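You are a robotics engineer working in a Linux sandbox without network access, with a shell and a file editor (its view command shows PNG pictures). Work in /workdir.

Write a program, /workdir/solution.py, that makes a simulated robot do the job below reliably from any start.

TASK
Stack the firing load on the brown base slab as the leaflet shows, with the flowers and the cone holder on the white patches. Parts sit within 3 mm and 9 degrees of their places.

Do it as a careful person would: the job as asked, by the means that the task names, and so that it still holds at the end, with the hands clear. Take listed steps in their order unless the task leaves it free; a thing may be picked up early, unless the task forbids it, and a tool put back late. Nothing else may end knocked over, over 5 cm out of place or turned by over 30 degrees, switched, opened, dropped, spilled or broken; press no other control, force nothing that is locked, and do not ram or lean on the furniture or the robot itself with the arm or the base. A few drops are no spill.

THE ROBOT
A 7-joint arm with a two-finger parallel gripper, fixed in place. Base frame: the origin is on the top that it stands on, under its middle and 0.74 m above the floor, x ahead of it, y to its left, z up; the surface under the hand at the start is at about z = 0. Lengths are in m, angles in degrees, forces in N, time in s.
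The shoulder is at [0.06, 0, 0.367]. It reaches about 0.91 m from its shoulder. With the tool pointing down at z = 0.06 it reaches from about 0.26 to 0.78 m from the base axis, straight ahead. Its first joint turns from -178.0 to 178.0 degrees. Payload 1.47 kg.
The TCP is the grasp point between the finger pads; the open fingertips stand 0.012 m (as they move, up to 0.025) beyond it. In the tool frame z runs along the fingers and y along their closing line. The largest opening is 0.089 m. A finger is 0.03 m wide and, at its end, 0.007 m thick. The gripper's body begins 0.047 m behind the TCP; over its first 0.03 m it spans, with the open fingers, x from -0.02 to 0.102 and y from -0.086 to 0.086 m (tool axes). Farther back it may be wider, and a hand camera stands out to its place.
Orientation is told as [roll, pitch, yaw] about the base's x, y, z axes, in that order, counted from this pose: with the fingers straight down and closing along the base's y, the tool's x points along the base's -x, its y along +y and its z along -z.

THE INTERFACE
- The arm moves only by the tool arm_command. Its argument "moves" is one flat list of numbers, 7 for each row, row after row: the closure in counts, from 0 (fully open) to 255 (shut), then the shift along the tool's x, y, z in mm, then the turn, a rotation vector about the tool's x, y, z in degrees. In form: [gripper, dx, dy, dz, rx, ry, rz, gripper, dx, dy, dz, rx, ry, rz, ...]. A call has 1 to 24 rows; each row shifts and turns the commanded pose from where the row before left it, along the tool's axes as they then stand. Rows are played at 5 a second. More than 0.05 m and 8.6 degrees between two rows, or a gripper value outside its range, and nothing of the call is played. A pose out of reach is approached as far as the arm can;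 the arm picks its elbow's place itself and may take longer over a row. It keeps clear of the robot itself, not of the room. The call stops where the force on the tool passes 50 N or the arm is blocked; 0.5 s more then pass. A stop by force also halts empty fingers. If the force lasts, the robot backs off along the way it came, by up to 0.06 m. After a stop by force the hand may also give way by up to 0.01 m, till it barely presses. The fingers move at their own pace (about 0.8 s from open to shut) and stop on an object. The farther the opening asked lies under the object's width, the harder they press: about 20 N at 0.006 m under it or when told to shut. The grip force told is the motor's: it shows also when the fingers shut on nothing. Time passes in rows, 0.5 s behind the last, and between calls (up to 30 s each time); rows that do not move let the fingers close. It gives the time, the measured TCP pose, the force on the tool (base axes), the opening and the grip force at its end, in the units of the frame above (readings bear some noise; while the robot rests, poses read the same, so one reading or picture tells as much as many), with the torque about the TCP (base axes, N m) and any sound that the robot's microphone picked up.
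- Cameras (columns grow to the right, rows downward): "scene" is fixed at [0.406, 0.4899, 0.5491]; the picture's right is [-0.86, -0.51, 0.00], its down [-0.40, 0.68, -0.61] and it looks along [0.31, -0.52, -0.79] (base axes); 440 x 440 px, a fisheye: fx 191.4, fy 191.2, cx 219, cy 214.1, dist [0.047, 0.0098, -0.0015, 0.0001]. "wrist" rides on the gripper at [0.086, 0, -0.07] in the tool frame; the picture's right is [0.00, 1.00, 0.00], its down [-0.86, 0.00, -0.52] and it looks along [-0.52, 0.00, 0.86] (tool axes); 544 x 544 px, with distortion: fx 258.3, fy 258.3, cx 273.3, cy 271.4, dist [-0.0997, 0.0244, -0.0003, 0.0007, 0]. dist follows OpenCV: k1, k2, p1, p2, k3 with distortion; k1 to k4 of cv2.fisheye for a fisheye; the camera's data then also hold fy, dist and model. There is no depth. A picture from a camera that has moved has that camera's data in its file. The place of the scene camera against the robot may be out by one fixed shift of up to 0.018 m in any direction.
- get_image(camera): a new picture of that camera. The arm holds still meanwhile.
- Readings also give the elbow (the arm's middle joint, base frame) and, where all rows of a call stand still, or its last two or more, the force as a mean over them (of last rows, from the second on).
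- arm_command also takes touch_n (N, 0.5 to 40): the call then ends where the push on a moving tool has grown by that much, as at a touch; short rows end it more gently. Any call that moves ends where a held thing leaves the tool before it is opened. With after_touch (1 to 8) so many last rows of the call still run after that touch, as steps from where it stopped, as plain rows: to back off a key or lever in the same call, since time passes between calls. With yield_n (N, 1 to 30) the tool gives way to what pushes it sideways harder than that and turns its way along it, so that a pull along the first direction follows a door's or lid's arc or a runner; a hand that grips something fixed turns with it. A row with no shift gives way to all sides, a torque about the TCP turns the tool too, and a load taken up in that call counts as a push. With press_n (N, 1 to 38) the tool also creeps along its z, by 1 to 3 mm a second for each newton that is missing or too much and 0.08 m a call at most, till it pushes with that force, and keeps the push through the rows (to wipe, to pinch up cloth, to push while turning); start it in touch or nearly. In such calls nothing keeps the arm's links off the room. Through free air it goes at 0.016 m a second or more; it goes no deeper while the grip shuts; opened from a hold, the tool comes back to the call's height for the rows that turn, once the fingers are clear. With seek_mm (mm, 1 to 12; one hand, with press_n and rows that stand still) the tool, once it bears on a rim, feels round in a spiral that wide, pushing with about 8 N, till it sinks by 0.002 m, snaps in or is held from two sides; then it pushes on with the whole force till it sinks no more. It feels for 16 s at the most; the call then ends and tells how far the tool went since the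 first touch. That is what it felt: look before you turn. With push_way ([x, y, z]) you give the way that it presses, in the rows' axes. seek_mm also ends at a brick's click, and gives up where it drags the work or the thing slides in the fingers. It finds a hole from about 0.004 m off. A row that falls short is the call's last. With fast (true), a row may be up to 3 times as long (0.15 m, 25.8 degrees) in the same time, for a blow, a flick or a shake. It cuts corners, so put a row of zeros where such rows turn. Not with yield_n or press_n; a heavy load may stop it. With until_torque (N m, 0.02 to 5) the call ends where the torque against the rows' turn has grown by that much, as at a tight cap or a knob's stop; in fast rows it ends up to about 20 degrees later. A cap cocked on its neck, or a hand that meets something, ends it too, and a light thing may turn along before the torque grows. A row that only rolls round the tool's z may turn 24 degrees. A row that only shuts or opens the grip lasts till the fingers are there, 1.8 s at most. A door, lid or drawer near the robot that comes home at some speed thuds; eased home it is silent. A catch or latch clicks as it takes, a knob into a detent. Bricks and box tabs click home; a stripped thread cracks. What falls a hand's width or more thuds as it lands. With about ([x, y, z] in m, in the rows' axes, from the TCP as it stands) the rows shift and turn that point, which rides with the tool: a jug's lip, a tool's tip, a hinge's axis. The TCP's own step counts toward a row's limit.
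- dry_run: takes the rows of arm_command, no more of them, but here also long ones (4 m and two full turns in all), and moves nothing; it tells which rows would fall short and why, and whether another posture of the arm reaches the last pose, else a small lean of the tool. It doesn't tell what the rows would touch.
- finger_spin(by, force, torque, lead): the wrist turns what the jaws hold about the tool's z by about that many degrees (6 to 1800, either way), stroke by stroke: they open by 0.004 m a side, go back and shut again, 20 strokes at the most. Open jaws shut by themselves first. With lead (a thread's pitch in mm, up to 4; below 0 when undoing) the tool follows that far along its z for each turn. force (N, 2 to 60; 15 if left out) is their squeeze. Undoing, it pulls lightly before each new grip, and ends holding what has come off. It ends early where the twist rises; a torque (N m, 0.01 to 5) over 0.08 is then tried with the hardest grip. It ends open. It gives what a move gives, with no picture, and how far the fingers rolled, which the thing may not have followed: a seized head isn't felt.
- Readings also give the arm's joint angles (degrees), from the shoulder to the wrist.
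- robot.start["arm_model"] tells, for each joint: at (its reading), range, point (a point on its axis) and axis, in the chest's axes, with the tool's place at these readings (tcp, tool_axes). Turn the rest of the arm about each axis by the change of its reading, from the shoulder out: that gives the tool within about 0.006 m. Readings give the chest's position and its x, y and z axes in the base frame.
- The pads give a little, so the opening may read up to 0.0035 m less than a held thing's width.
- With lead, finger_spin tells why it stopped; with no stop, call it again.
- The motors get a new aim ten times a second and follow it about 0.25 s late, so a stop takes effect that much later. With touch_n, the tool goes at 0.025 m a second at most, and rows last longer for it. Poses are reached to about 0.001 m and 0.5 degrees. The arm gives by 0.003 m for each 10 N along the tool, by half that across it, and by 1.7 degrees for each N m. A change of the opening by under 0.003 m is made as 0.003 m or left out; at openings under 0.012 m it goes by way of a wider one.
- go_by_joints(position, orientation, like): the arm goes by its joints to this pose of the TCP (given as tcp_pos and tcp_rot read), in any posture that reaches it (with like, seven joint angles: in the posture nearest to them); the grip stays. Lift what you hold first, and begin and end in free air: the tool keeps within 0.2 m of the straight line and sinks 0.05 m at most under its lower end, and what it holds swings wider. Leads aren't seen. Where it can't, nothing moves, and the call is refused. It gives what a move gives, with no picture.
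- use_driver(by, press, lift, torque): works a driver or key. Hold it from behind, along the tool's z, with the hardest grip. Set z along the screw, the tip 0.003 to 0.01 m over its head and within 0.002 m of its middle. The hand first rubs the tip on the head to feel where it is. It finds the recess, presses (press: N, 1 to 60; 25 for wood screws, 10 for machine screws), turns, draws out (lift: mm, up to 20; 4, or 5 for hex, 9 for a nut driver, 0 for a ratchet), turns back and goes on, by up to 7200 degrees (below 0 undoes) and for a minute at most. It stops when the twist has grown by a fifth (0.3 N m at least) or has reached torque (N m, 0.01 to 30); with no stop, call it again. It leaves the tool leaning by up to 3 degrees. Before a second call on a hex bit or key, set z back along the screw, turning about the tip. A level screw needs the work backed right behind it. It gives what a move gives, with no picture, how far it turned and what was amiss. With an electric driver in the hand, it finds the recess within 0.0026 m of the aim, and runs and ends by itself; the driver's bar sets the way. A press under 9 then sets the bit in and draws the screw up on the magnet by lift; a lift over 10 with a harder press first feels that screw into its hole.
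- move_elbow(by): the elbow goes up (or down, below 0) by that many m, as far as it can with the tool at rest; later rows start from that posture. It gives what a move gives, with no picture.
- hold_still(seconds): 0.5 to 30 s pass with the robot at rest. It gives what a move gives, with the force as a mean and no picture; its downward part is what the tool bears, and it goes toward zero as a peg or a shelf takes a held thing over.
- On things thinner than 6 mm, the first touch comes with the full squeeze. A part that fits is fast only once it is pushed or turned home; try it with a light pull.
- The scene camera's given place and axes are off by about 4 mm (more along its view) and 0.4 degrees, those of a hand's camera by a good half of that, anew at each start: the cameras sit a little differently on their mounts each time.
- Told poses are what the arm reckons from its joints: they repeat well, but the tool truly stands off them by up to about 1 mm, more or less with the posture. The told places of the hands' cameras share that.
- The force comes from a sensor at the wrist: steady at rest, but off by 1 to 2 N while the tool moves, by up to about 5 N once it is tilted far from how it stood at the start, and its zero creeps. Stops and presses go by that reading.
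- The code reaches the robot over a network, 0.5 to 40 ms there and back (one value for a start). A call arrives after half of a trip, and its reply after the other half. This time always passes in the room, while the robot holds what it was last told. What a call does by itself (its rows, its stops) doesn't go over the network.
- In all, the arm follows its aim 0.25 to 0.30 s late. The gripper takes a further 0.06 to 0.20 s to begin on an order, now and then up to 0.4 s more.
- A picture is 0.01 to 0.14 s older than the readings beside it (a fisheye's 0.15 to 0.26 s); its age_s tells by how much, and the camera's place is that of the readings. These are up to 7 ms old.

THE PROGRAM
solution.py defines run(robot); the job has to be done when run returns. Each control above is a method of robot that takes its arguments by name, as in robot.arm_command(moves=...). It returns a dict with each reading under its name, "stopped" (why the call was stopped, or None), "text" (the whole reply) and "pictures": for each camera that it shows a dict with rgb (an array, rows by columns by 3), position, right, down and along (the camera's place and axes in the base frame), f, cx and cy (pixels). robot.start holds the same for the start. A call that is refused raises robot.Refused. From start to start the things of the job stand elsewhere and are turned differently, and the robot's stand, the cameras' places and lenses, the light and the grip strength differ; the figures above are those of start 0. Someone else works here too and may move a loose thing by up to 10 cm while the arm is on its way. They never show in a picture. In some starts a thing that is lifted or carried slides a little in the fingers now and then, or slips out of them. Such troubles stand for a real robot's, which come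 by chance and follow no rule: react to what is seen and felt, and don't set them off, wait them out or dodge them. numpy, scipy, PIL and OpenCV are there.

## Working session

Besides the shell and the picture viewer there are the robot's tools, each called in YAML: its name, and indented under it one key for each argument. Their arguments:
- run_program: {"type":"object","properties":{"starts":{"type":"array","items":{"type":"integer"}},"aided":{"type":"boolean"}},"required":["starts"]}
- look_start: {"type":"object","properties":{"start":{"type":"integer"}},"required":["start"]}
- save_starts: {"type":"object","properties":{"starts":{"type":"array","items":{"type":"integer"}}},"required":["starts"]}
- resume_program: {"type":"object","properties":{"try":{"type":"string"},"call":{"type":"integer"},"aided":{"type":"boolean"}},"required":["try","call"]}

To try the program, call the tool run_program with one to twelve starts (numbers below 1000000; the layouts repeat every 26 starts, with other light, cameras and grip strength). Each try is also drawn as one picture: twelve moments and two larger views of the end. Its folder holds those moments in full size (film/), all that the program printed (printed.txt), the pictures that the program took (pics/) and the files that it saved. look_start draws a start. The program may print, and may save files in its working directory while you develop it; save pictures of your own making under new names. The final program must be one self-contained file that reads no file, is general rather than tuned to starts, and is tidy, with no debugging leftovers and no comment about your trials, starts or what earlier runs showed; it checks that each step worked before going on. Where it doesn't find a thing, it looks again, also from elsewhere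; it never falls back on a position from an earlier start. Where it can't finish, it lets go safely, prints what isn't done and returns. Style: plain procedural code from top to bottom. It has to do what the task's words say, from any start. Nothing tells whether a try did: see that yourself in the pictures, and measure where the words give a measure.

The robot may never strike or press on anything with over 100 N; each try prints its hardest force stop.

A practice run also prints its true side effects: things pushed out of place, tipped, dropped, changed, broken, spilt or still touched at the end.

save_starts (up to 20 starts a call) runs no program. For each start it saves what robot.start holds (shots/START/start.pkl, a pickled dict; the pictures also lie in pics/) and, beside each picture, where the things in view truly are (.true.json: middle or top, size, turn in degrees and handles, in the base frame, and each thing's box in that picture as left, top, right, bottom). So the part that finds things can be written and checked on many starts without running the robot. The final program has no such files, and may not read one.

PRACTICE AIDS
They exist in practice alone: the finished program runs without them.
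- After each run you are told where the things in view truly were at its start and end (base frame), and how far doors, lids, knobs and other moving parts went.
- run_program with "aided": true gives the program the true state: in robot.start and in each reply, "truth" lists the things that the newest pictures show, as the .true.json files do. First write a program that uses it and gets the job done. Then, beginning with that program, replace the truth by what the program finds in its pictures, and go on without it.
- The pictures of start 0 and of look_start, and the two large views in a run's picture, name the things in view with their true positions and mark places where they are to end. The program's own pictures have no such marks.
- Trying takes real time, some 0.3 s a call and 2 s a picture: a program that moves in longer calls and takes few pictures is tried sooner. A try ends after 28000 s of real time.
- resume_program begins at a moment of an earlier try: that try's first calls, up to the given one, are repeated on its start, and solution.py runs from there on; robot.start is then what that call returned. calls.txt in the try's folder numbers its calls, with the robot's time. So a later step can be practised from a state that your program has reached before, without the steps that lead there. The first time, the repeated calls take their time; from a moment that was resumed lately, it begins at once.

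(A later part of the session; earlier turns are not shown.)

```bash
cd /workdir/dev; cat p1_geometry.py p2_vision.py
```

```text
"""Stack the kiln firing load on the base slab, as the leaflet shows.

Lengths are in mm and angles in degrees; poses are 4 x 4 matrices in the base frame.
Every thing is modelled as a few convex pieces, which serve to find it in the wrist
camera's pictures and to keep the hand clear of it.
"""
import cv2
import numpy as np
from scipy.ndimage import gaussian_filter1d
from scipy.spatial import ConvexHull
from scipy.spatial.transform import Rotation


# ------------------------------------------------------------------ poses

def turn(axis, degrees):
    """Rotation matrices about the x, y or z axis."""
    i, j = {'x': (1, 2), 'y': (2, 0), 'z': (0, 1)}[axis]
    angles = np.radians(degrees)
    rotation = np.zeros(angles.shape + (3, 3)) + np.eye(3)
    rotation[..., i, i] = rotation[..., j, j] = np.cos(angles)
    rotation[..., j, i], rotation[..., i, j] = np.sin(angles), -np.sin(angles)
    return rotation


def frame(place=(0, 0, 0), rotation=np.eye(3)):
    pose = np.zeros(np.broadcast_shapes(np.shape(place)[:-1], rotation.shape[:-2]) + (4, 4))
    pose[..., :3, :3], pose[..., :3, 3], pose[..., 3, 3] = rotation, place, 1
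    return pose


def nudge(change):
    """The pose made of a shift and a rotation vector."""
    return frame(change[:3], Rotation.from_rotvec(np.radians(change[3:6])).as_matrix())


def raised(pose, height):
    return frame((0, 0, height)) @ pose


def carry(pose, points):
    return np.asarray(points) @ pose[..., :3, :3].swapaxes(-1, -2) + pose[..., None, :3, 3]


def bearing(way):
    return np.degrees(np.arctan2(way[..., 1], way[..., 0]))


def heading(pose):
    return bearing(pose[..., :3, 1]) - 90


def tilt(pose):
    return np.degrees(np.arccos(np.clip(pose[..., 2, 2], -1, 1)))


def wrapped(degrees):
    return (degrees + 180) % 360 - 180


def grid(*axes):
    return np.stack(np.meshgrid(*axes, indexing='ij'), -1).reshape(-1, len(axes)).astype(float)


# ------------------------------------------------------------------ the things

def ring(radius, z, x=0, y=0, corners=20):
    angles = np.radians(90 + np.arange(corners) * 360 / corners)
    return np.c_[x + radius * np.cos(angles), y + radius * np.sin(angles), np.full(corners, z)]


def rod(radius, low, high, x=0, y=0, taper=0):
    return np.r_[ring(radius, low, x, y), ring(radius - taper, high, x, y)]


def block(length, width, low, high, x=0, y=0):
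    return grid([x - length / 2, x + length / 2], [y - width / 2, y + width / 2], [low, high])


def chamfered(length, width, low, high, chamfer):
    return np.r_[block(length - 2 * chamfer, width, low, high), block(length, width - 2 * chamfer, low, high)]


def piece(colour, corners, slack=0, faint=False):
    """A convex piece; slack is how far its true outline may stray from these corners."""
    flat = np.ptp(corners[:, 2]) == 0
    return dict(colour=colour, corners=corners, slack=slack, faint=faint, flat=flat,
                faces=None if flat else ConvexHull(corners).equations)


def prop_shape(height):
    body, pin = rod(12.5, 0, height - 0.5), rod(6.5, height - 1, height + 17.6, taper=1.6)
    return [piece('clay', body), piece('clay', pin)] + [piece('clay', part[20:], faint=True) for part in (body, pin)]


def flower_shape(colour, radius, height):
    head = np.r_[ring(8, 15), ring(radius, 23), ring(0.7 * radius, height - 3), ring(5, height)]
    return [piece(colour, rod(16, 0, 13.3)), piece(colour, head, slack=3)]


def cone_shape(colour):
    levels = [ring(radius, z, corners=3) for radius, z in ((7.3, 0), (9.3, 1), (9.3, 26), (2.1, 58.2))]
    return [piece(colour, np.vstack(levels))]


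def bulk(*solids):
    """Pieces that the hand must keep clear of, but that are not looked for in pictures."""
    return [piece(None, corners) for corners in solids]


PINS = [(0, 50), (-72, -47), (72, -47)]
SOCKETS = [(-29, -2.1), (0, -2.1), (29, -2.1)]
RACK = [(180, -114.5, 12), (250, -114.5, 12), (320, -114.5, 12)]
RAILS = [(-250, -83, 24), (-250, 83, 24)]
LEAFLET_LEAN = turn('x', -27)
SHAPES = {
    'robot': bulk(block(274, 350, 0, 100, y=41), rod(65, 0, 420, x=60)),
    'mat': [piece('grey', block(840, 330, 0, 12))] + bulk(
        block(182, 40, 0, 20, 250, -113),
        *[block(12, 112, 0, 24, x, y) for x in (-294, -206) for y in (-83, 83)],
        *[rod(6, 0, 22, x, y) for x in (180, 265, 350) for y in (49, 123)]),
    'leaflet': [piece('white', block(420, 2, 0, 297) @ LEAFLET_LEAN.T)] + bulk(
        *[block(426, 195 - y, 0, 2 * y + 15, y=(195 + y) / 2 - 2) for y in range(0, 130, 5)]),
    'slab': [piece('brown', block(188.4, 138.6, 0, 18)),
             piece('white', block(92.2, 32.2, 18, 18, y=-42)), piece('white', ring(21.2, 18, 55, 28))]
            + [piece('clay', rod(5.25, 18, 26, *pin, taper=0.6)) for pin in PINS],
    'board': [piece('clay', chamfered(179.8, 133.6, 0, 9, 8))]
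             + [piece('white', ring(21.2, 9, x, 18)) for x in (-54, 54)],
    'holder': [piece('red', chamfered(86, 26, 0.7, 14.5, 3))]
              + [piece('red', ring(10.3, 14.5, *at, 3)) for at in SOCKETS],
    'tall prop': prop_shape(70),
    'short prop': prop_shape(52),
    'rose': flower_shape('pink', 20, 36),
    'dahlia': flower_shape('olive', 22, 31),
    'peony': flower_shape('purple', 20.5, 36),
    'green cone': cone_shape('green'),
    'white cone': cone_shape('white'),
    'blue cone': cone_shape('blue'),
}
FLOWERS = ('rose', 'dahlia', 'peony')
FLAT = ('mat', 'slab', 'board')
ROUND = ('prop', 'flower')
LOAD = ['board'] * 2 + ['tall prop', 'short prop'] * 3 + ['holder', 'green cone', 'white cone', 'blue cone', *FLOWERS]
RACK_DEPTH, SOCKET_DEPTH = 8, 11


def family(kind):
    return 'flower' if kind in FLOWERS else kind.split()[-1]


def corners_of(kind):
    return np.vstack([part['corners'] for part in SHAPES[kind]])


def showing(thing):
    """The pieces of a thing that are not sunk in a socket."""
    if not thing.get('sunk'):
        return SHAPES[thing['kind']]
    return [dict(part, corners=np.maximum(part['corners'], (-np.inf, -np.inf, thing['sunk'])))
            for part in SHAPES[thing['kind']]]


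def middle(thing):
    return carry(thing['pose'], [[0, 0, corners_of(thing['kind'])[:, 2].max() / 2]])[0]


def lowest(thing):
    return carry(thing['pose'], corners_of(thing['kind']))[:, 2].min()


# ------------------------------------------------------------------ the map of heights

CELL, MAP_CORNER, MAP_SIZE = 2, np.array([-300, -1000]), (1000, 700)


def paint(image, cells, value):
    cv2.fillConvexPoly(image, cv2.convexHull(np.round(16 * cells).astype(np.int32)), value, shift=4)


def lookup(image, pixels):
    columns = np.clip(pixels[..., 0] + 0.5, 0, image.shape[1] - 1).astype(int)
    rows = np.clip(pixels[..., 1] + 0.5, 0, image.shape[0] - 1).astype(int)
    return image[rows, columns]


def painted_heights(solids):
    heights = np.zeros(MAP_SIZE, np.int16)
    for corners in sorted(solids, key=lambda corners: corners[:, 2].max()):
        paint(heights, (corners[:, :2] - MAP_CORNER) / CELL, round(corners[:, 2].max()))
    return heights


def height_map(things):
    """How high these things reach; the leaning leaflet counts by the steps behind its face."""
    return painted_heights([carry(thing['pose'], part['corners']) for thing in things
                            for part in SHAPES[thing['kind']][thing['kind'] == 'leaflet':]])


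def ground_map(things):
    """The heights of the tops that something can stand on."""
    return painted_heights([carry(thing['pose'], SHAPES[thing['kind']][0]['corners'])
                            for thing in things if thing['kind'] in FLAT])


def height_at(heights, points):
    return lookup(heights, (points[..., :2] - MAP_CORNER) / CELL)


# ------------------------------------------------------------------ pictures

# Each colour runs from its shaded to its lit tone, on a scale where the mat is (100, 100, 100).
PALETTE = {
    'unseen': ((12, 12, 12), (38, 37, 37)),
    'grey': ((56, 54, 52), (122, 122, 122)),
    'white': ((142, 135, 128), (255, 258, 260)),
    'clay': ((76, 63, 43), (220, 200, 163)),
    'table': ((92, 74, 55), (190, 169, 146)),
    'wood': ((75, 55, 35), (160, 125, 92)),
    'brown': ((85, 57, 38), (160, 117, 85)),
    'red': ((55, 24, 17), (160, 90, 71)),
    'pink': ((30, 17, 16), (150, 117, 118)),
    'olive': ((40, 32, 12), (165, 145, 90)),
    'purple': ((14, 10, 18), (120, 105, 146)),
    'green': ((47, 57, 39), (161, 211, 178)),
    'blue': ((46, 52, 60), (151, 189, 243)),
}
LABEL = {name: index for index, name in enumerate(PALETTE)}
IN_SHADE = np.array([[seen in {'white': ('grey', 'table'), 'clay': ('table', 'wood'), 'brown': ('wood',)}.get(name, ())
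                      for seen in PALETTE] for name in PALETTE])
HAND_ROW = 450


def tones(rgb):
    """Two hues and the lightness, each scaled by its usual scatter."""
    mix = np.array([[50, 0, 2], [-50, 40, 2], [0, -40, 2]], np.float32)
    return np.log(np.asarray(rgb, np.float32) + 6) @ mix


def label_colours(rgb):
    seen = tones(cv2.GaussianBlur(rgb, (0, 0), 0.8))
    distances = []
    for shaded, lit in tones(list(PALETTE.values())):
        span, offset = lit - shaded, seen - shaded
        offset -= np.clip(offset @ (span / (span @ span)), 0, 1)[..., None] * span
        distances.append(np.einsum('ijk,ijk->ij', offset, offset))
    labels = np.argmin(distances, 0).astype(np.uint8)
    labels[HAND_ROW:] = labels[[0, -1]] = labels[:, [0, -1]] = LABEL['unseen']
    return labels


def project(view, points):
    local = (points - view['pose'][:3, 3]) @ view['pose'][:3, :3]
    depth = np.maximum(local[..., 2], 1)
    x, y = local[..., 0] / depth, local[..., 1] / depth
    k1, k2, p1, p2, k3 = view['dist']
    r2 = np.minimum(x * x + y * y, 4)
    radial = 1 + r2 * (k1 + r2 * (k2 + r2 * k3))
    return np.stack([x * radial + 2 * p1 * x * y + p2 * (r2 + 2 * x * x),
                     y * radial + 2 * p2 * x * y + p1 * (r2 + 2 * y * y)], -1) * view['focal'] + view['centre']


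def corrected(view, mount):
    """The view with the camera's measured mounting error taken out."""
    return dict(view, pose=view['told'] @ nudge(mount))


def make_view(picture, mount, fingers):
    axes = np.array([picture['right'], picture['down'], picture['along']], float).T
    told = frame(1000 * np.array(picture['position']), Rotation.from_matrix(axes).as_matrix())
    view = dict(rgb=np.asarray(picture['rgb'], np.float32), told=told, fingers=fingers, expectant=False, screens=[],
                focal=np.array([picture['f'], picture['fy']]), centre=np.array([picture['cx'], picture['cy']]),
                dist=picture['dist'])
    return corrected(view, mount)


def mat_colours(view, mat):
    """The colours in which a view shows spots all over the mat, above the fingers."""
    pixels = project(view, carry(mat, grid(np.arange(-410, 411, 10), np.arange(-155, 156, 10), [12])))
    return lookup(view['rgb'], pixels[((pixels > 0) & (pixels < (540, 310))).all(1)])


def develop(view, mat, grey):
    """Balance a view's colours on the mat's grey and label its pixels."""
    spots = mat_colours(view, mat) / grey
    spots = spots[np.ptp(np.log(spots + 0.05), axis=1) < 0.08]
    exposure = np.clip(np.median(spots), 0.75, 1.3) if len(spots) > 40 else 1
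    balanced = (view['rgb'] * (100 / exposure / grey)).astype(np.float32)
    view['labels'] = label_colours(balanced)
    for finger in view['fingers']:
        paint(view['labels'], project(view, finger), LABEL['unseen'])
    view['contrast'] = balanced @ np.array([[2, 0, 0.33], [-2, 2, 0.33], [0, -2, 0.33]], np.float32)
    return view


def expectant(view, things):
    """The view for checking on what is expected in it: faint edges count, and these things may hide others."""
    solids = [(part['faces'], thing['pose']) for thing in things for part in SHAPES[thing['kind']]
              if thing['kind'] in LOAD and not part['flat']]
    screens = [(faces - np.outer(np.hypot(*faces.T[:2]), (0, 0, 0, 2))) @ np.linalg.inv(pose) for faces, pose in solids]
    return dict(view, expectant=True, screens=screens)


def votes(views, points, label):
    """The share of the views that show these points in a colour."""
    labels = np.array([lookup(view['labels'], project(view, points)) for view in views])
    return (labels == label).sum(0) / np.maximum((labels != LABEL['unseen']).sum(0), min(2, len(views)))


# ------------------------------------------------------------------ fitting outlines

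def pierces(faces, eye, points, within=np.inf):
    """Whether the lines of sight meet a convex piece, within a share of their way to these points."""
    slope = (points - eye) @ faces[:, :3].T + 1e-9
    reach = -(faces[:, :3] @ eye + faces[:, 3]) / slope
    return np.where(slope < 0, reach, 0).max(1) < np.where(slope > 0, reach, within).min(1)


def outline(shape, pose, view):
    """Points on a thing's outline in a view, each with its direction, colour label, slack and flatness."""
    camera = np.linalg.inv(pose) @ view['pose']
    found = [np.zeros((0, 9))]
    for part in shape:
        local = (part['corners'] - camera[:3, 3]) @ camera[:3, :3]
        sight = local.mean(0) / np.linalg.norm(local.mean(0))
        if not part['colour'] or sight[2] < 0.2 or (local @ sight).min() < 5:
            continue
        if part['faint'] and not view['expectant'] or part['flat'] and camera[2, 3] < part['corners'][0, 2] + 10:
            continue
        local = local @ Rotation.align_vectors([[0, 0, 1]], [sight])[0].as_matrix().T
        order = cv2.convexHull((1000 * local[:, :2] / local[:, 2:]).astype(np.float32), returnPoints=False)[:, 0]
        starts = part['corners'][order]
        sides = np.roll(starts, -1, 0) - starts
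        lengths = np.linalg.norm(sides, axis=1)
        ends = np.cumsum(lengths)
        count = 24 if part['faint'] else 48
        along = (np.arange(count) + 0.5) * ends[-1] / count
        side = np.searchsorted(ends, along)
        ways = sides[side] / lengths[side, None]
        points = starts[side] + ways * (along - ends[side] + lengths[side])[:, None]
        clear = np.ones(len(points), bool)
        for other in shape:
            if other is not part and other['colour'] == part['colour'] and not other['flat']:
                clear &= ~pierces(other['faces'], camera[:3, 3], points, 0.99 if part['flat'] else np.inf)
        traits = [LABEL[part['colour']], part['slack'], part['flat']]
        found.append(np.c_[points, ways, np.tile(traits, (count, 1))][clear])
    return np.vstack(found)


def match_outline(shape, pose, view, reach):
    """Seek the picture's edges within reach (mm) of the outline; also count the points in sight."""
    samples = outline(shape, pose, view)
    points = carry(pose, samples[:, :3])
    pixels = project(view, points)
    ways = project(view, points + 0.1 * samples[:, 3:6] @ pose[:3, :3].T) - pixels
    ways /= np.linalg.norm(ways, axis=1, keepdims=True) + 1e-9
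    outward = ways[:, ::-1] * (1, -1)
    in_sight = (lookup(view['labels'], np.array([pixels, pixels + 3 * outward])) != LABEL['unseen']).all(0)
    for faces in view['screens']:
        in_sight &= ~pierces(faces, view['pose'][:3, 3], points, 0.997)
    if not in_sight.any():
        return None
    samples, points, pixels, ways, outward = (rows[in_sight] for rows in (samples, points, pixels, ways, outward))
    scale = view['focal'][0] / np.linalg.norm(points - view['pose'][:3, 3], axis=1)
    window = np.clip((reach + 2 * samples[:, 7]) * scale, 1.5, 25)
    steps = np.arange(-np.ceil(window.max()) - 3, np.ceil(window.max()) + 3.1, 0.5)
    lines = pixels[:, None] + steps[:, None] * outward[:, None]
    profile = sum(cv2.remap(view['contrast'], (lines + shift * ways[:, None]).astype(np.float32), None,
                            cv2.INTER_LINEAR, borderMode=cv2.BORDER_REPLICATE) for shift in (-1, 0, 1)) / 3
    slope = np.linalg.norm(gaussian_filter1d(profile, 1.6, axis=1, order=1), axis=2)
    labels = lookup(view['labels'], lines)
    own = np.maximum(labels == samples[:, 6:7], 0.5 * IN_SHADE[samples[:, 6:7].astype(int), labels])
    inner, outer = np.maximum(own[:, :-12], own[:, 2:-10]), own[:, 12:]
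    distinct = np.where(outer < inner, 1, 0.3)
    before, peak, after = slope[:, 5:-7], slope[:, 6:-6], slope[:, 7:-5]
    steps = steps[6:-6]
    merit = (peak * (peak >= before) * (peak > after) * inner * distinct
             * (labels[:, 12:] != LABEL['unseen']) * np.maximum(1 - (steps / window[:, None]) ** 4, 0))
    best = (np.arange(len(samples)), merit.argmax(1))
    offset = steps[best[1]] + 0.25 * (before - after)[best] / np.minimum((before - 2 * peak + after)[best], -1e-6)
    firm = samples[:, 7] == 0
    if view['expectant']:
        hit = merit[best] > 0.8 * inner[best] * distinct[best]
        weight = np.where(firm, 1, 0.25)
        worth = weight * np.maximum(distinct[best], firm)
    else:
        hit = merit[best] > 0.8
        weight = 1 * firm
        worth = weight * inner[best] * np.maximum(distinct[best], samples[:, 8])
    return dict(points=samples[hit, :3], edges=(pixels + offset[:, None] * outward)[hit], outward=outward[hit],
                spread=(0.35 + (reach / 6 + samples[:, 7]) * scale)[hit], worth=worth[hit],
                weight=weight.sum(), firm=firm.sum())


def misses(match, pose, view):
    offsets = project(view, carry(pose, match['points'])) - match['edges']
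    return (offsets * match['outward']).sum(1) / match['spread']


def solve(errors, values, play):
    """Robust Gauss-Newton steps; play is how far each value is expected to lie from zero."""
    free = np.flatnonzero(play)
    for _ in range(3):
        now = errors(values)
        slopes = np.array([errors(values + 0.01 * np.eye(len(values))[i]) - now for i in free]).T / 0.01
        weighted = slopes.T / (1 + now ** 2)
        values[free] -= np.linalg.solve(weighted @ slopes + np.diag(play[free] ** -2.0),
                                        weighted @ now + values[free] / play[free] ** 2)
    return values


def fit(thing, views, play=(20, 20, 0, 0, 0, 20), pivot=None, reaches=(8, 4, 1.5, 1)):
    """The thing moved onto its outline in the views, within play about a pivot.

    Its support is the share of the outline that the pictures bear out.
    """
    pivot = frame(middle(thing)) if pivot is None else pivot
    shape, held = showing(thing), np.linalg.inv(pivot) @ thing['pose']
    change = np.zeros(6)
    for reach in reaches:
        pairs = [(match_outline(shape, pivot @ nudge(change) @ held, view, reach), view) for view in views]
        pairs = [(match, view) for match, view in pairs if match]
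        if not pairs:
            return dict(thing, support=0, in_sight=0, firm=0)

        def errors(values):
            moved = pivot @ nudge(values) @ held
            return np.concatenate([misses(match, moved, view) for match, view in pairs])
        change = solve(errors, change, np.array(play, float))
    borne_out = (abs(errors(change)) < 1.5) * np.concatenate([match['worth'] for match, _ in pairs])
    in_sight, firm = np.sum([(match['weight'], match['firm']) for match, _ in pairs], 0)
    return dict(thing, pose=pivot @ nudge(change) @ held, support=borne_out.sum() / max(in_sight, 12),
                in_sight=in_sight, firm=firm)


def calibrate(slab, views):
    """The camera's mounting error that makes all views agree on the slab."""
    def sights(values):
        return [(slab['pose'] @ nudge(values[6:]), corrected(view, values[:6])) for view in views]

    def errors(values):
        return np.concatenate([misses(match, *sight) for match, sight in zip(matches, sights(values)) if match])

    values = np.zeros(12)
    for reach in (10, 5, 2, 1):
        matches = [match_outline(SHAPES['slab'], *sight, reach) for sight in sights(values)]
        values = solve(errors, values, np.array([4, 4, 4, 0.5, 0.5, 0.5, 20, 20, 0.3, 0.2, 0.2, 10]))
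    return values[:6]


# ------------------------------------------------------------------ finding things

def find_mat(views):
    """The grey mat's pose, or None; which of its long sides faces the leaflet stays open."""
    plane = grid(np.arange(-400, 1200, 10), np.arange(-1100, 1100, 10), [12]).reshape(160, 220, 3)
    casts = np.array([0, 0.07, 0.14, 0.21])
    grey, seen = np.zeros((2, 160, 220, len(casts)), np.float32)
    for view in views:
        pixels = project(view, plane)
        colours = lookup(view['rgb'], pixels) + 6
        lightness = colours.mean(-1, keepdims=True)
        visible = ((pixels > 0) & (pixels < (543, HAND_ROW))).all(-1, keepdims=True) & (lightness > 60)
        grey += visible * (abs(np.log(colours[..., :1] / colours[..., 2:]) - casts) < 0.07) * (lightness < 170)
        seen += visible
    greyness = grey / np.maximum(seen, 1)
    best, pose = 0.3, None
    for angle in range(0, 180, 2):
        u, v, _ = abs(grid(np.arange(-500, 501, 10), np.arange(-500, 501, 10), [0]) @ turn('z', angle)).T
        inside, rim = (u < 420) & (v < 165), (u < 445) & (v < 190)
        pattern = inside / inside.sum() - (rim & ~inside) / (rim & ~inside).sum()
        score = cv2.filter2D(greyness, -1, pattern.reshape(101, 101), borderType=cv2.BORDER_CONSTANT).max(-1)
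        if score.max() > best:
            best, pose = score.max(), frame(plane.reshape(-1, 3)[score.argmax()] * (1, 1, 0), turn('z', angle))
    return pose


def mat_grey(views, mat):
    spots = np.vstack([mat_colours(view, mat) for view in views])
    warmth = (spots[:, 0] + 6) / (spots[:, 2] + 6)
    return np.median(spots[warmth < np.median(warmth)], 0)


def find_leaflet(views, mat):
    """The mat with its y toward the leaflet behind one of its long sides, and that leaflet; or None."""
    inside = grid(np.linspace(-200, 200, 9), [0], np.linspace(10, 287, 5)) @ LEAFLET_LEAN.T
    beside = grid([-220, 220], [0], np.linspace(10, 287, 12)) @ LEAFLET_LEAN.T
    places = grid(np.arange(-200, 201, 5), [180, 190, 200], [0])
    mats = mat @ frame(rotation=turn('z', [0, 180]))
    poses = mats[:, None] @ frame(places)
    score = (votes(views, carry(poses, inside), LABEL['white']).mean(-1)
             - votes(views, carry(poses, beside), LABEL['white']).mean(-1))
    side, place = np.unravel_index(score.argmax(), score.shape)
    if score.max() < 0.2:
        return None
    leaflet = fit(dict(kind='leaflet', pose=poses[side, place]), views, reaches=(15, 8, 4))
    return [dict(kind='mat', pose=mats[side]), leaflet]


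# Per family: the turns about the upright that look different, the heights at which its
# colour is sought, and its tilt when it lies on its side.
LOOKS = {
    'slab': (range(0, 360, 8), [18], None),
    'board': (range(0, 360, 8), [9], None),
    'holder': (range(0, 360, 10), [12], None),
    'prop': ([0], [24, 36, 48], 90),
    'flower': ([0], [20], 70),
    'cone': (range(-60, 60, 20), [15, 28], 90),
}


def footprint_pattern(kind, attitude, cell):
    """A filter that answers to a thing's colour where it covers the ground, and to none around it."""
    reach = int(np.abs(carry(attitude, corners_of(kind))[:, :2]).max() / cell) + 4
    own, covered = np.zeros((2, 2 * reach + 1, 2 * reach + 1), np.uint8)
    for part in SHAPES[kind]:
        if part['colour']:
            cells = carry(attitude, part['corners'] * (0.9, 0.9, 1))[:, :2] / cell + reach
            paint(own, cells, int(part['colour'] == SHAPES[kind][0]['colour']))
            paint(covered, cells, 1)
    other = cv2.dilate(covered, np.ones((7, 7))) - own
    return own / own.sum() - 0.8 * other / other.sum()


def resting(kind, rotation):
    """The pose with this rotation in which a thing rests on z = 0, its middle over the origin."""
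    corners = corners_of(kind)
    shift = -rotation @ (0, 0, corners[:, 2].max() / 2)
    shift[2] = -(corners @ rotation.T)[:, 2].min()
    return frame(shift, rotation)


def guesses(kind, views, mat, known):
    """The poses on or beside the mat in which the views' colours suggest a thing of this kind."""
    cell = 3
    on_mat = grid(np.arange(-300, 331, cell), np.arange(-600, 661, cell), [0])[:, [1, 0, 2]].reshape(211, 421, 3)
    spots = carry(mat, on_mat)
    spots[..., 2] = height_at(ground_map(known), spots)
    if kind == 'board':
        spots[abs(on_mat[..., 0] - RAILS[0][0]) < 110, 2] = RAILS[0][2]
    colour = SHAPES[kind][0]['colour']
    taken = painted_heights([carry(thing['pose'], part['corners']) for thing in known for part in SHAPES[thing['kind']]
                             if part['colour'] == colour or thing['kind'] == 'robot'])
    vacant = height_at(cv2.dilate(taken, np.ones((3, 3))), spots) == 0
    yaws, levels, lying_tilt = LOOKS[family(kind)]
    ways = [(turn('z', yaws), levels)]
    if lying_tilt:
        ways.append((turn('z', range(0, 360, 20)) @ turn('x', lying_tilt), [min(levels[0], 14)]))
    for rotations, levels in ways:
        shares = np.min([votes(views, spots + (0, 0, level), LABEL[colour]) for level in levels], 0) ** 2 * vacant
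        attitudes = [resting(kind, rotation) for rotation in rotations]
        scores = np.array([cv2.filter2D(shares, -1, footprint_pattern(kind, attitude, cell)) for attitude in attitudes])
        peaks = scores.max(0)
        for _ in range(14 if family(kind) == 'prop' else 3):
            row, column = np.unravel_index(peaks.argmax(), peaks.shape)
            if peaks[row, column] < 0.12:
                break
            cv2.circle(peaks, (int(column), int(row)), 25 if kind in FLAT else 6, 0, -1)
            grounds = np.unique(spots[max(row - 4, 0):row + 5, max(column - 4, 0):column + 5, 2])
            for index in np.flatnonzero(scores[:, row, column] >= 0.85 * scores[:, row, column].max()):
                for ground in grounds:
                    yield dict(kind=kind, pose=frame((*spots[row, column, :2], ground), mat[:3, :3]) @ attitudes[index])
    if family(kind) == 'cone':
        yield from (dict(kind=kind, pose=mat @ frame(socket), sunk=RACK_DEPTH) for socket in RACK)


def upright(thing):
    return tilt(thing['pose']) < 20


def is_round(thing):
    """Whether a thing is the same from all sides, as it stands."""
    return family(thing['kind']) in ROUND and upright(thing)


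def likelihood(thing):
    """How well a fitted thing is borne out, counting that most things stand upright."""
    return thing['support'] + 0.1 * upright(thing)


def overlap(thing, other):
    gap = middle(thing) - middle(other)
    if thing['kind'] == other['kind'] == 'board':
        return np.hypot(*gap[:2]) < 100 and abs(gap[2]) < 20
    return other['kind'] not in FLAT and np.hypot(*gap[:2]) < 21 and abs(gap[2]) < 40


def could_be_there(prop, views, length=32):
    """Whether every view shows clay, or nothing, along this much of a prop's axis from its tip."""
    points = carry(prop['pose'], grid([0], [0], corners_of(prop['kind'])[:, 2].max() - np.arange(6, length, 4)))
    labels = np.array([lookup(view['labels'], project(view, points)) for view in views])
    return np.isin(labels, [LABEL[name] for name in ('clay', 'table', 'wood', 'unseen')]).mean(1).min() > 0.5


def find_on_board(kind, board, views, known):
    """A list of the likeliest prop astray on a board, from which only faint edges set it off."""
    def merit(prop):
        return prop['support'] * min(prop['in_sight'] / 100, 1)

    views = [expectant(view, known) for view in views]
    attitudes = [np.eye(4)] + [resting(kind, rotation) for rotation in turn('z', range(0, 360, 20)) @ turn('x', 90)]
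    spots = board['pose'] @ frame(grid(np.arange(-70, 71, 10), np.arange(-55, 56, 10), [9]))
    props = [dict(kind=kind, pose=spot @ attitude) for spot in spots for attitude in attitudes]
    for _ in range(2):
        props = [prop for prop in props
                 if could_be_there(prop, views, 68) and not any(overlap(prop, other) for other in known)]
        best = sorted((fit(prop, views, play=(10, 10, 0, 0, 0, 20), reaches=(6, 3, 1.5, 1)) for prop in props),
                      key=merit, reverse=True)[:30]
        props = [dict(prop, pose=prop['pose'] @ frame((0, 0, shift)))
                 for prop in best for shift in ([0] if upright(prop) else range(-8, 9, 2))]
    return [prop for prop in best[:1] if merit(prop) > 0.58]


def find_things(kinds, views, mat, known):
    """The likeliest things of these kinds, one for each entry, that stand apart from the known ones."""
    kinds, found = list(kinds), []
    for group in (['slab'], ['board'], sorted(set(LOAD) - {'board'})):
        sightings = [fit(guess, views, play=(10, 10, 0, 0, 0, 20), reaches=(10, 5, 2.5))
                     for kind in group if kind in kinds for guess in guesses(kind, views, mat, known + found)]
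        for thing in sorted(sightings, key=likelihood, reverse=True):
            if (thing['kind'] in kinds and likelihood(thing) > (0.5 if family(thing['kind']) == 'prop' else 0.4)
                    and not any(overlap(thing, other) for other in known + found)):
                kinds.remove(thing['kind'])
                found.append(thing)
    boards = [thing for thing in known if thing['kind'] == 'board' and 'base' in thing]
    for kind in kinds:
        if boards and family(kind) == 'prop':
            found += find_on_board(kind, boards[0], views, known + found)
    return found
```

```bash
cd /workdir/dev; cat p3_arm.py p4_look.py
```

```text
# ------------------------------------------------------------------ the arm and the hand

DOWN = np.diag([-1.0, 1, -1])
LINKS = np.array([(60, 0, 367), (0, 0, 0), (0, 0, 293), (52.5, 0, 0), (-77.5, 0, 342.5), (0, 0, 0), (-76, 0, 97)])
JOINT_LOW, JOINT_HIGH = np.array([(-170, -110, -170, 25, -170, -90, -360), (170, 112, 170, 175, 170, 172, 360)])
CAMERA = np.array([86, 0, -70])
OPEN = 89


def attitude(yaw, pitch):
    """The tool's rotation; a pitch above 0 lowers the camera's side of the hand."""
    return turn('z', yaw) @ turn('y', -np.asarray(pitch)) @ DOWN


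def chain(joints):
    """The tool's poses for rows of joint angles, and each joint's place and axis."""
    place, rotation, places, axes = np.zeros((len(joints), 3)), np.eye(3)[None], [], []
    for link, axis, angles in zip(LINKS, 'zyzyzyz', joints.T):
        place = place + rotation @ link
        rotation = rotation @ turn(axis, angles)
        places.append(place)
        axes.append(rotation[..., 'xyz'.index(axis)])
    return frame(place + 150 * rotation[..., 2], rotation * (-1, -1, 1)), np.stack(places, 1), np.stack(axes, 1)


def postures(poses, like=None):
    """Joint angles for tool poses, with the elbow up or like the given ones, and whether they reach them."""
    joints = np.tile([0.0, 35, 0, 80, 0, 63, 0] if like is None else like, (len(poses), 1))
    if like is None:
        joints[:, 0] = bearing(poses[:, :3, 3] - LINKS[0])
        joints[:, 6] = wrapped(joints[:, 0] - heading(poses) + 180)
    swivel = joints[:, 2].copy()
    for settling in np.arange(45) >= 33:
        tools, places, axes = chain(joints)
        twist = Rotation.from_matrix(poses[:, :3, :3] @ tools[:, :3, :3].swapaxes(1, 2)).as_rotvec()
        error = np.c_[poses[:, :3, 3] - tools[:, :3, 3], 300 * twist]
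        slopes = np.radians(np.concatenate([np.cross(axes, tools[:, None, :3, 3] - places), 300 * axes], 2))
        drift = np.outer(0 if settling else 0.3 * (swivel - joints[:, 2]), np.eye(7)[2])[..., None]
        step = drift + slopes @ np.linalg.solve(slopes.swapaxes(1, 2) @ slopes + (0.03 if settling else 0.3) * np.eye(6),
                                                error[..., None] - slopes.swapaxes(1, 2) @ drift)
        step = step[..., 0] / np.maximum(abs(step).max(1) / 17, 1)
        joints = np.clip(joints + step, JOINT_LOW, JOINT_HIGH)
    joints[:, 6] = wrapped(joints[:, 6])
    return joints, np.linalg.norm(error, axis=1) < 0.5


def fingertip(opening):
    """How far the fingers stand out beyond the TCP."""
    return np.sqrt(55 ** 2 - (opening / 2 - 9) ** 2) - 30


def shell(low, high, spacing=13):
    points = grid(*[np.linspace(a, b, int((b - a) / spacing) + 2) for a, b in zip(low, high)])
    return points[((points == low) | (points == high)).any(1)]


HAND_BODY = np.vstack([shell((-20, -40, -77), (20, 40, -47)), shell((-38, -52, -150), (38, 52, -77)),
                       shell((60, -24, -110), (118, 24, -57)), shell((20, -20, -130), (90, 20, -85)),
                       shell((-66, -22, -125), (-25, 22, -77))])
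ARM_GIRTH = np.r_[ring(48, -20, corners=10), ring(28, -56, corners=6), [(0, 0, -64)]]


def finger_points(opening, closed):
    """Points on the fingers, which sweep from an opening in to a closed width."""
    side, x, back, depth = grid([-1, 1], [-15, -5, 5, 15], [0, 8, 17, 29, 41, 50, 60, 70], [0, 0.5, 1]).T
    y = closed / 2 + depth * ((opening - closed) / 2 + np.interp(back, (16, 17, 41, 70), (7.5, 11.5, 12, 41)))
    return np.c_[x, side * y, fingertip(closed) - back]


def arm_points(joints):
    """Points under the forearm and the wrist; they need obstacles widened by 14 mm."""
    tools, places, _ = chain(joints)
    forearm = places[:, 3:4] + np.linspace(0.3, 1, 8)[:, None] * (places[:, 5:6] - places[:, 3:4])
    flange = carry(tools, [(0, 0, -180)])
    wrist = places[:, 5:6] + np.linspace(1 / 3, 1, 3)[:, None] * (flange - places[:, 5:6])
    return (np.concatenate([forearm, wrist], 1)[:, :, None] + ARM_GIRTH).reshape(len(joints), -1, 3)


def hand_points(tools, riding):
    """Points on the hand, lowered by a margin, and the points that ride with it."""
    return np.concatenate([carry(tools, HAND_BODY) - (0, 0, 6), carry(tools, riding)], 1)


def widened(heights, margin):
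    return cv2.dilate(heights, cv2.getStructuringElement(cv2.MORPH_ELLIPSE, (2 * margin // CELL + 1,) * 2))


def is_clear(heights, points):
    return (points[..., 2] > height_at(heights, points)).all(-1)


def awkwardness(poses, obstacles, fingers):
    """How near tool poses bring the arm to its limits and to obstacles; infinite where they won't do."""
    joints, reached = postures(poses.reshape(-1, 4, 4))
    cost = np.where(reached & (abs(joints[:, 6]) < 168), 0, np.inf)
    cost += np.maximum(abs(joints[:, 6]) - 140, 0) / 2 + np.maximum(abs(joints[:, 3] - 101) - 56, 0) * 2
    heights, arm, hand = height_map(obstacles), arm_points(joints), hand_points(poses.reshape(-1, 4, 4), fingers)
    for margin, price in ((0, np.inf), (2, 60), (4, 30), (6, 15), (10, 8), (14, 4), (20, 2)):
        cost[~is_clear(widened(heights, margin), hand)] += price
    for margin, price in ((0, np.inf), (6, 30), (14, 15)):
        cost[~is_clear(widened(heights, 14 + margin) + margin, arm)] += price
    return cost.reshape(poses.shape[:-2])


# ------------------------------------------------------------------ moving

def require(condition, trouble):
    if not condition:
        raise RuntimeError(trouble)


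def distance(pose, other):
    return np.linalg.norm(pose[:3, 3] - other[:3, 3])


def note(job, reading, goal):
    """Take in the robot's reply to a move toward a goal, and notice when the hand has lost what it held.

    The tool scatters a little about the pose that the next rows start from, which is kept as the aim.
    """
    rotation = Rotation.from_euler('xyz', reading['tcp_rot'], degrees=True).as_matrix() @ DOWN
    tool = frame(1000 * np.array(reading['tcp_pos']), rotation)
    arrived = not reading.get('stopped') and abs((tool - goal) * (100, 100, 100, 1)).max() < 2
    job.update(tool=tool, aim=frame(0.7 * goal[:3, 3] + 0.3 * tool[:3, 3], goal[:3, :3]) if arrived else tool,
               width=1000 * reading['width'], joints=np.array(reading['joint angles'], float),
               stopped=reading.get('stopped'))
    held = job['held']
    if held and (job['width'] < held['width'] / 3 or 'left' in (job['stopped'] or '')):
        job['held'] = None
        raise RuntimeError(f"the {held['kind']} slipped out of the fingers")


def set_opening(job, opening):
    job['grip'] = round(255 * (1 - min(opening / OPEN, 1)))
    note(job, job['robot'].arm_command(moves=[job['grip'], 0, 0, 0, 0, 0, 0]), job['aim'])


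def glide(job, goal, step=45, **options):
    """Move the tool straight toward a pose; tells whether something stopped it."""
    change = np.linalg.inv(job['aim']) @ goal
    shift, twist = change[:3, 3], Rotation.from_matrix(change[:3, :3]).as_rotvec(degrees=True)
    count = int(max(np.linalg.norm(shift) / step, np.linalg.norm(twist) / 8)) + 1
    rows = np.array([[job['grip'], *shift @ nudge(np.r_[0, 0, 0, twist * row / count])[:3, :3] / count, *twist / count]
                     for row in range(count)])
    for first in range(0, count, 24):
        note(job, job['robot'].arm_command(moves=rows[first:first + 24].ravel().tolist(), **options), goal)
        if job['stopped']:
            return True
    if distance(job['tool'], goal) > 1.5:  # a stretched arm lags
        note(job, job['robot'].hold_still(seconds=1), goal)
    return False


def reach_for(job, goal, **options):
    stopped = glide(job, goal, **options)
    if not stopped and distance(job['tool'], goal) > 2:
        stopped = glide(job, goal, **options)
    require(not stopped and distance(job['tool'], goal) < 5, 'the hand did not get where it was sent')


def swing(job, goal, joints, halvings=2):
    """Go by the joints to a pose in a posture; a way that the arm refuses is taken in halves."""
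    orientation = Rotation.from_matrix(goal[:3, :3] @ DOWN).as_euler('xyz', degrees=True)
    try:
        note(job, job['robot'].go_by_joints(position=(goal[:3, 3] / 1000).tolist(), orientation=orientation.tolist(),
                                            like=joints.tolist()), goal)
    except job['robot'].Refused:
        require(halvings, 'the arm finds no way')
        halfway = (job['joints'] + joints) / 2
        swing(job, chain(halfway[None])[0][0], halfway, halvings - 1)
        swing(job, goal, joints, halvings - 1)
    require(not job['stopped'], 'the arm was stopped on its way')


def riding_points(job):
    """Points on the fingers and around what they hold, in the tool's frame."""
    fingers = finger_points(job['width'], job['width'])
    if not job['held']:
        return fingers
    corners = corners_of(job['held']['kind'])
    return np.r_[fingers, carry(np.linalg.inv(job['held']['grasp']), shell(corners.min(0), corners.max(0), 25))]


def travel(job, goal):
    """Go up as far as needed, across by the joints, and down to a pose."""
    if abs((job['aim'] - goal) * (100, 100, 100, 1)).max() < 15:
        return reach_for(job, goal)
    riding = riding_points(job)
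    heights = np.maximum(widened(height_map(apart_from(job, job['held'])), 24), 90) + 24
    lifts = np.maximum(np.arange(100, 520, 20)[:, None] - (job['tool'][2, 3], goal[2, 3]), 0)
    starts, ends = frame(lifts[:, :1] * (0, 0, 1)) @ job['aim'], frame(lifts[:, 1:] * (0, 0, 1)) @ goal
    for start, end, first, start_reached, last, end_reached in zip(starts, ends, *postures(starts, job['joints']),
                                                                   *postures(ends)):
        way = np.linspace(first, last, 50)
        swept = np.concatenate([arm_points(way), hand_points(chain(way)[0], riding)], 1)
        if start_reached and end_reached and is_clear(heights, swept).all():
            break
    else:
        raise RuntimeError('there is no clear way for the arm')
    if distance(start, job['aim']) > 1:
        reach_for(job, start)
    swing(job, end, last)
    if distance(end, goal) > 1:
        reach_for(job, goal)


# ------------------------------------------------------------------ looking

def snap(job):
    """A picture from the wrist camera, once the arm has come to rest."""
    note(job, job['robot'].hold_still(seconds=0.5), job['aim'])
    fingers = carry(job['tool'], finger_points(job['width'], job['width']))
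    view = make_view(job['robot'].get_image(camera='wrist')['pictures']['wrist'], job['mount'], np.split(fingers, 2))
    return develop(view, job['mat'], job['grey']) if job['grey'] is not None else view


def facing(thing):
    """The yaw at which the wrist is in the middle of its range over a thing."""
    return bearing(thing['pose'][:3, 3] - LINKS[0]) + 180


def look_from(job, poses, prices):
    """A picture from the cheapest of these tool poses that is safe."""
    cost = prices + 3 * awkwardness(poses, apart_from(job, job['held']), riding_points(job) + (0, 0, 20))
    require(np.isfinite(cost.min()), 'there is no place to look from')
    travel(job, poses[cost.argmin()])
    return snap(job)


def look_at(job, point, stand_off, yaw, pitch):
    """A picture of a point, with the hand as near to this yaw and pitch as it can safely be."""
    turns = grid(np.arange(-180, 180, 15), np.arange(-50, 45, 9))
    rotations = attitude(yaw + turns[:, 0], turns[:, 1])
    poses = frame(point - rotations @ (CAMERA + stand_off * turn('y', -14)[:, 2]), rotations)
    return look_from(job, poses, abs(turns[:, 0]) / 3 + abs(turns[:, 1] - pitch))


def look_past_board(job, point, azimuth):
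    """A picture of a point past a long side of the held board, which stays level, from about this azimuth."""
    yaws, sides = grid(np.arange(0, 360, 15), [-1, 1]).T
    rotations = turn('z', yaws) @ job['aim'][:3, :3]
    sights = (rotations @ ((-155, 0, 255) + np.outer(sides, (0, 267, 0)))[..., None])[..., 0]
    poses = frame(point - sights - rotations @ CAMERA, rotations)
    return look_from(job, poses, abs(wrapped(bearing(-sights) - azimuth)) / 2)


def find_workplace(job):
    """Sweep the table from high up till the mat and the leaflet are found."""
    job['things'], job['grey'], views = [dict(kind='robot', pose=np.eye(4))], None, []
    reach_for(job, raised(job['aim'], 440 - job['aim'][2, 3]))
    for sweep in ((50, 0, -50), (-80, -25, 25, 80)):
        for azimuth in sweep:
            travel(job, frame(turn('z', azimuth) @ (500, 0, 460) + (60, 0, 0), attitude(azimuth + 180, -18)))
            views.append(snap(job))
        mat = find_mat(views)
        if mat is not None:
            grey = mat_grey(views, mat)
            fixtures = find_leaflet([develop(view, mat, grey) for view in views], mat)
            if fixtures:
                fixtures[0] = fit(fixtures[0], views, reaches=(15, 8, 4, 2))
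                job.update(things=job['things'] + fixtures, mat=fixtures[0]['pose'], grey=grey)
                return views
    raise RuntimeError('the mat and the leaflet are not to be seen')


def measure_mount(job, far_views):
    """Turn the camera round over the slab, at two heights, to learn how it sits on the hand."""
    slabs = [slab for view in far_views for slab in find_things(['slab'], [view], job['mat'], job['things'])]
    if not slabs:
        return
    slab, views = max(slabs, key=lambda slab: slab['support'] * slab['in_sight']), []
    x, y, _ = slab['pose'][:3, 3]
    for turned, height in ((-135, 150), (-45, 95), (45, 150), (135, 95)):
        travel(job, frame((x, y, height), attitude(facing(slab) + turned, 0)))
        views.append(snap(job))
    mount = calibrate(slab, [expectant(view, []) for view in views + far_views])
    seen = fit(slab, [corrected(view, mount) for view in views])
    require(seen['support'] > 0.5, 'the slab is not where it was seen')
    for fixture in job['things'][1:]:
        fixture['pose'] = fit(fixture, [corrected(view, mount) for view in far_views], reaches=(15, 8, 4, 2))['pose']
    job.update(mount=mount, mat=job['things'][1]['pose'])


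def rests_on(thing, base):
    return 'base' in thing and (thing['base'] is base or rests_on(thing['base'], base))


def apart_from(job, thing):
    return [other for other in job['things'] if other is not thing and not rests_on(other, thing)]


def update(job, thing, pose):
    """Give a thing a new pose, and let what stands on it follow."""
    change = pose @ np.linalg.inv(thing['pose'])
    for other in job['things']:
        if other is thing or rests_on(other, thing):
            other['pose'] = change @ other['pose']


def is_loose(thing):
    return thing['kind'] in LOAD and 'base' not in thing


def refit(job, thing, views):
    """A resting thing as these views show it past the others; round ones keep their yaw."""
    spin = 0 if is_round(thing) else 2
    others = [other for other in job['things'] if other is not thing]
    return fit(thing, [expectant(view, others) for view in views], play=(4, 4, 0, 0, 0, spin), reaches=(6, 4, 2.5, 1.5, 1))


def confirm(job, thing, views):
    """Bring a thing's pose up to date from the views; tells whether it is there, or else hidden."""
    seen = refit(job, thing, views)
    if seen['support'] > 0.4 and seen['firm'] > 10:
        update(job, thing, seen['pose'])
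    return seen['support'] > 0.4 or seen['in_sight'] < 8


def survey(job):
    """Find all that is not yet stacked; look from more places while something is missing, and anew after a setback."""
    tours = ([(-250, 0), (-50, -70), (80, 80), (220, -90), (420, -30), (310, 150)],
             [(480, 120), (250, 240), (480, -140), (150, -120), (-100, 120), (-400, -60)])
    stacked = [thing for thing in job['things'] if 'base' in thing]
    known = [thing for thing in job['things'] if not is_loose(thing) and thing['kind'] != 'slab'
             or any(rests_on(other, thing) for other in stacked)]
    wanted = ['slab'] + LOAD
    for thing in known:
        if thing['kind'] in wanted:
            wanted.remove(thing['kind'])
    views = []
    for side, tour in zip((90, 0), tours):
        yaw = heading(job['mat']) + side + 25 * job['setbacks']
        views += [look_at(job, point, 370, yaw, -14) for point in carry(job['mat'], [(*spot, 12) for spot in tour])]
        if not job['mount'].any():
            job['things'] = list(known)
            measure_mount(job, views)
        found = find_things(wanted, [corrected(view, job['mount']) for view in views], job['mat'], known)
        job['things'] = known + found
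        if len(found) == len(wanted):
            return


def study(job, thing):
    """Look at a thing closely from three sides to see how it rests."""
    views = [look_at(job, middle(thing), 190, facing(thing) + turned, 22) for turned in (-110, 0, 110)]
    found = find_things([thing['kind']], views, job['mat'], apart_from(job, thing))
    require(found, f"the {thing['kind']} is not where it was seen")
    lean, views = 0 if upright(found[0]) else 8, [expectant(view, apart_from(job, thing)) for view in views]
    thing.update(fit(found[0], views, play=(4, 4, lean / 4, lean, lean, 5), reaches=(4, 2, 1)), studied=True)
    sunk_by = height_at(ground_map(job['things']), middle(thing)) - lowest(thing)
    thing['pose'] = raised(thing['pose'], np.clip(sunk_by, 0, 4))
```

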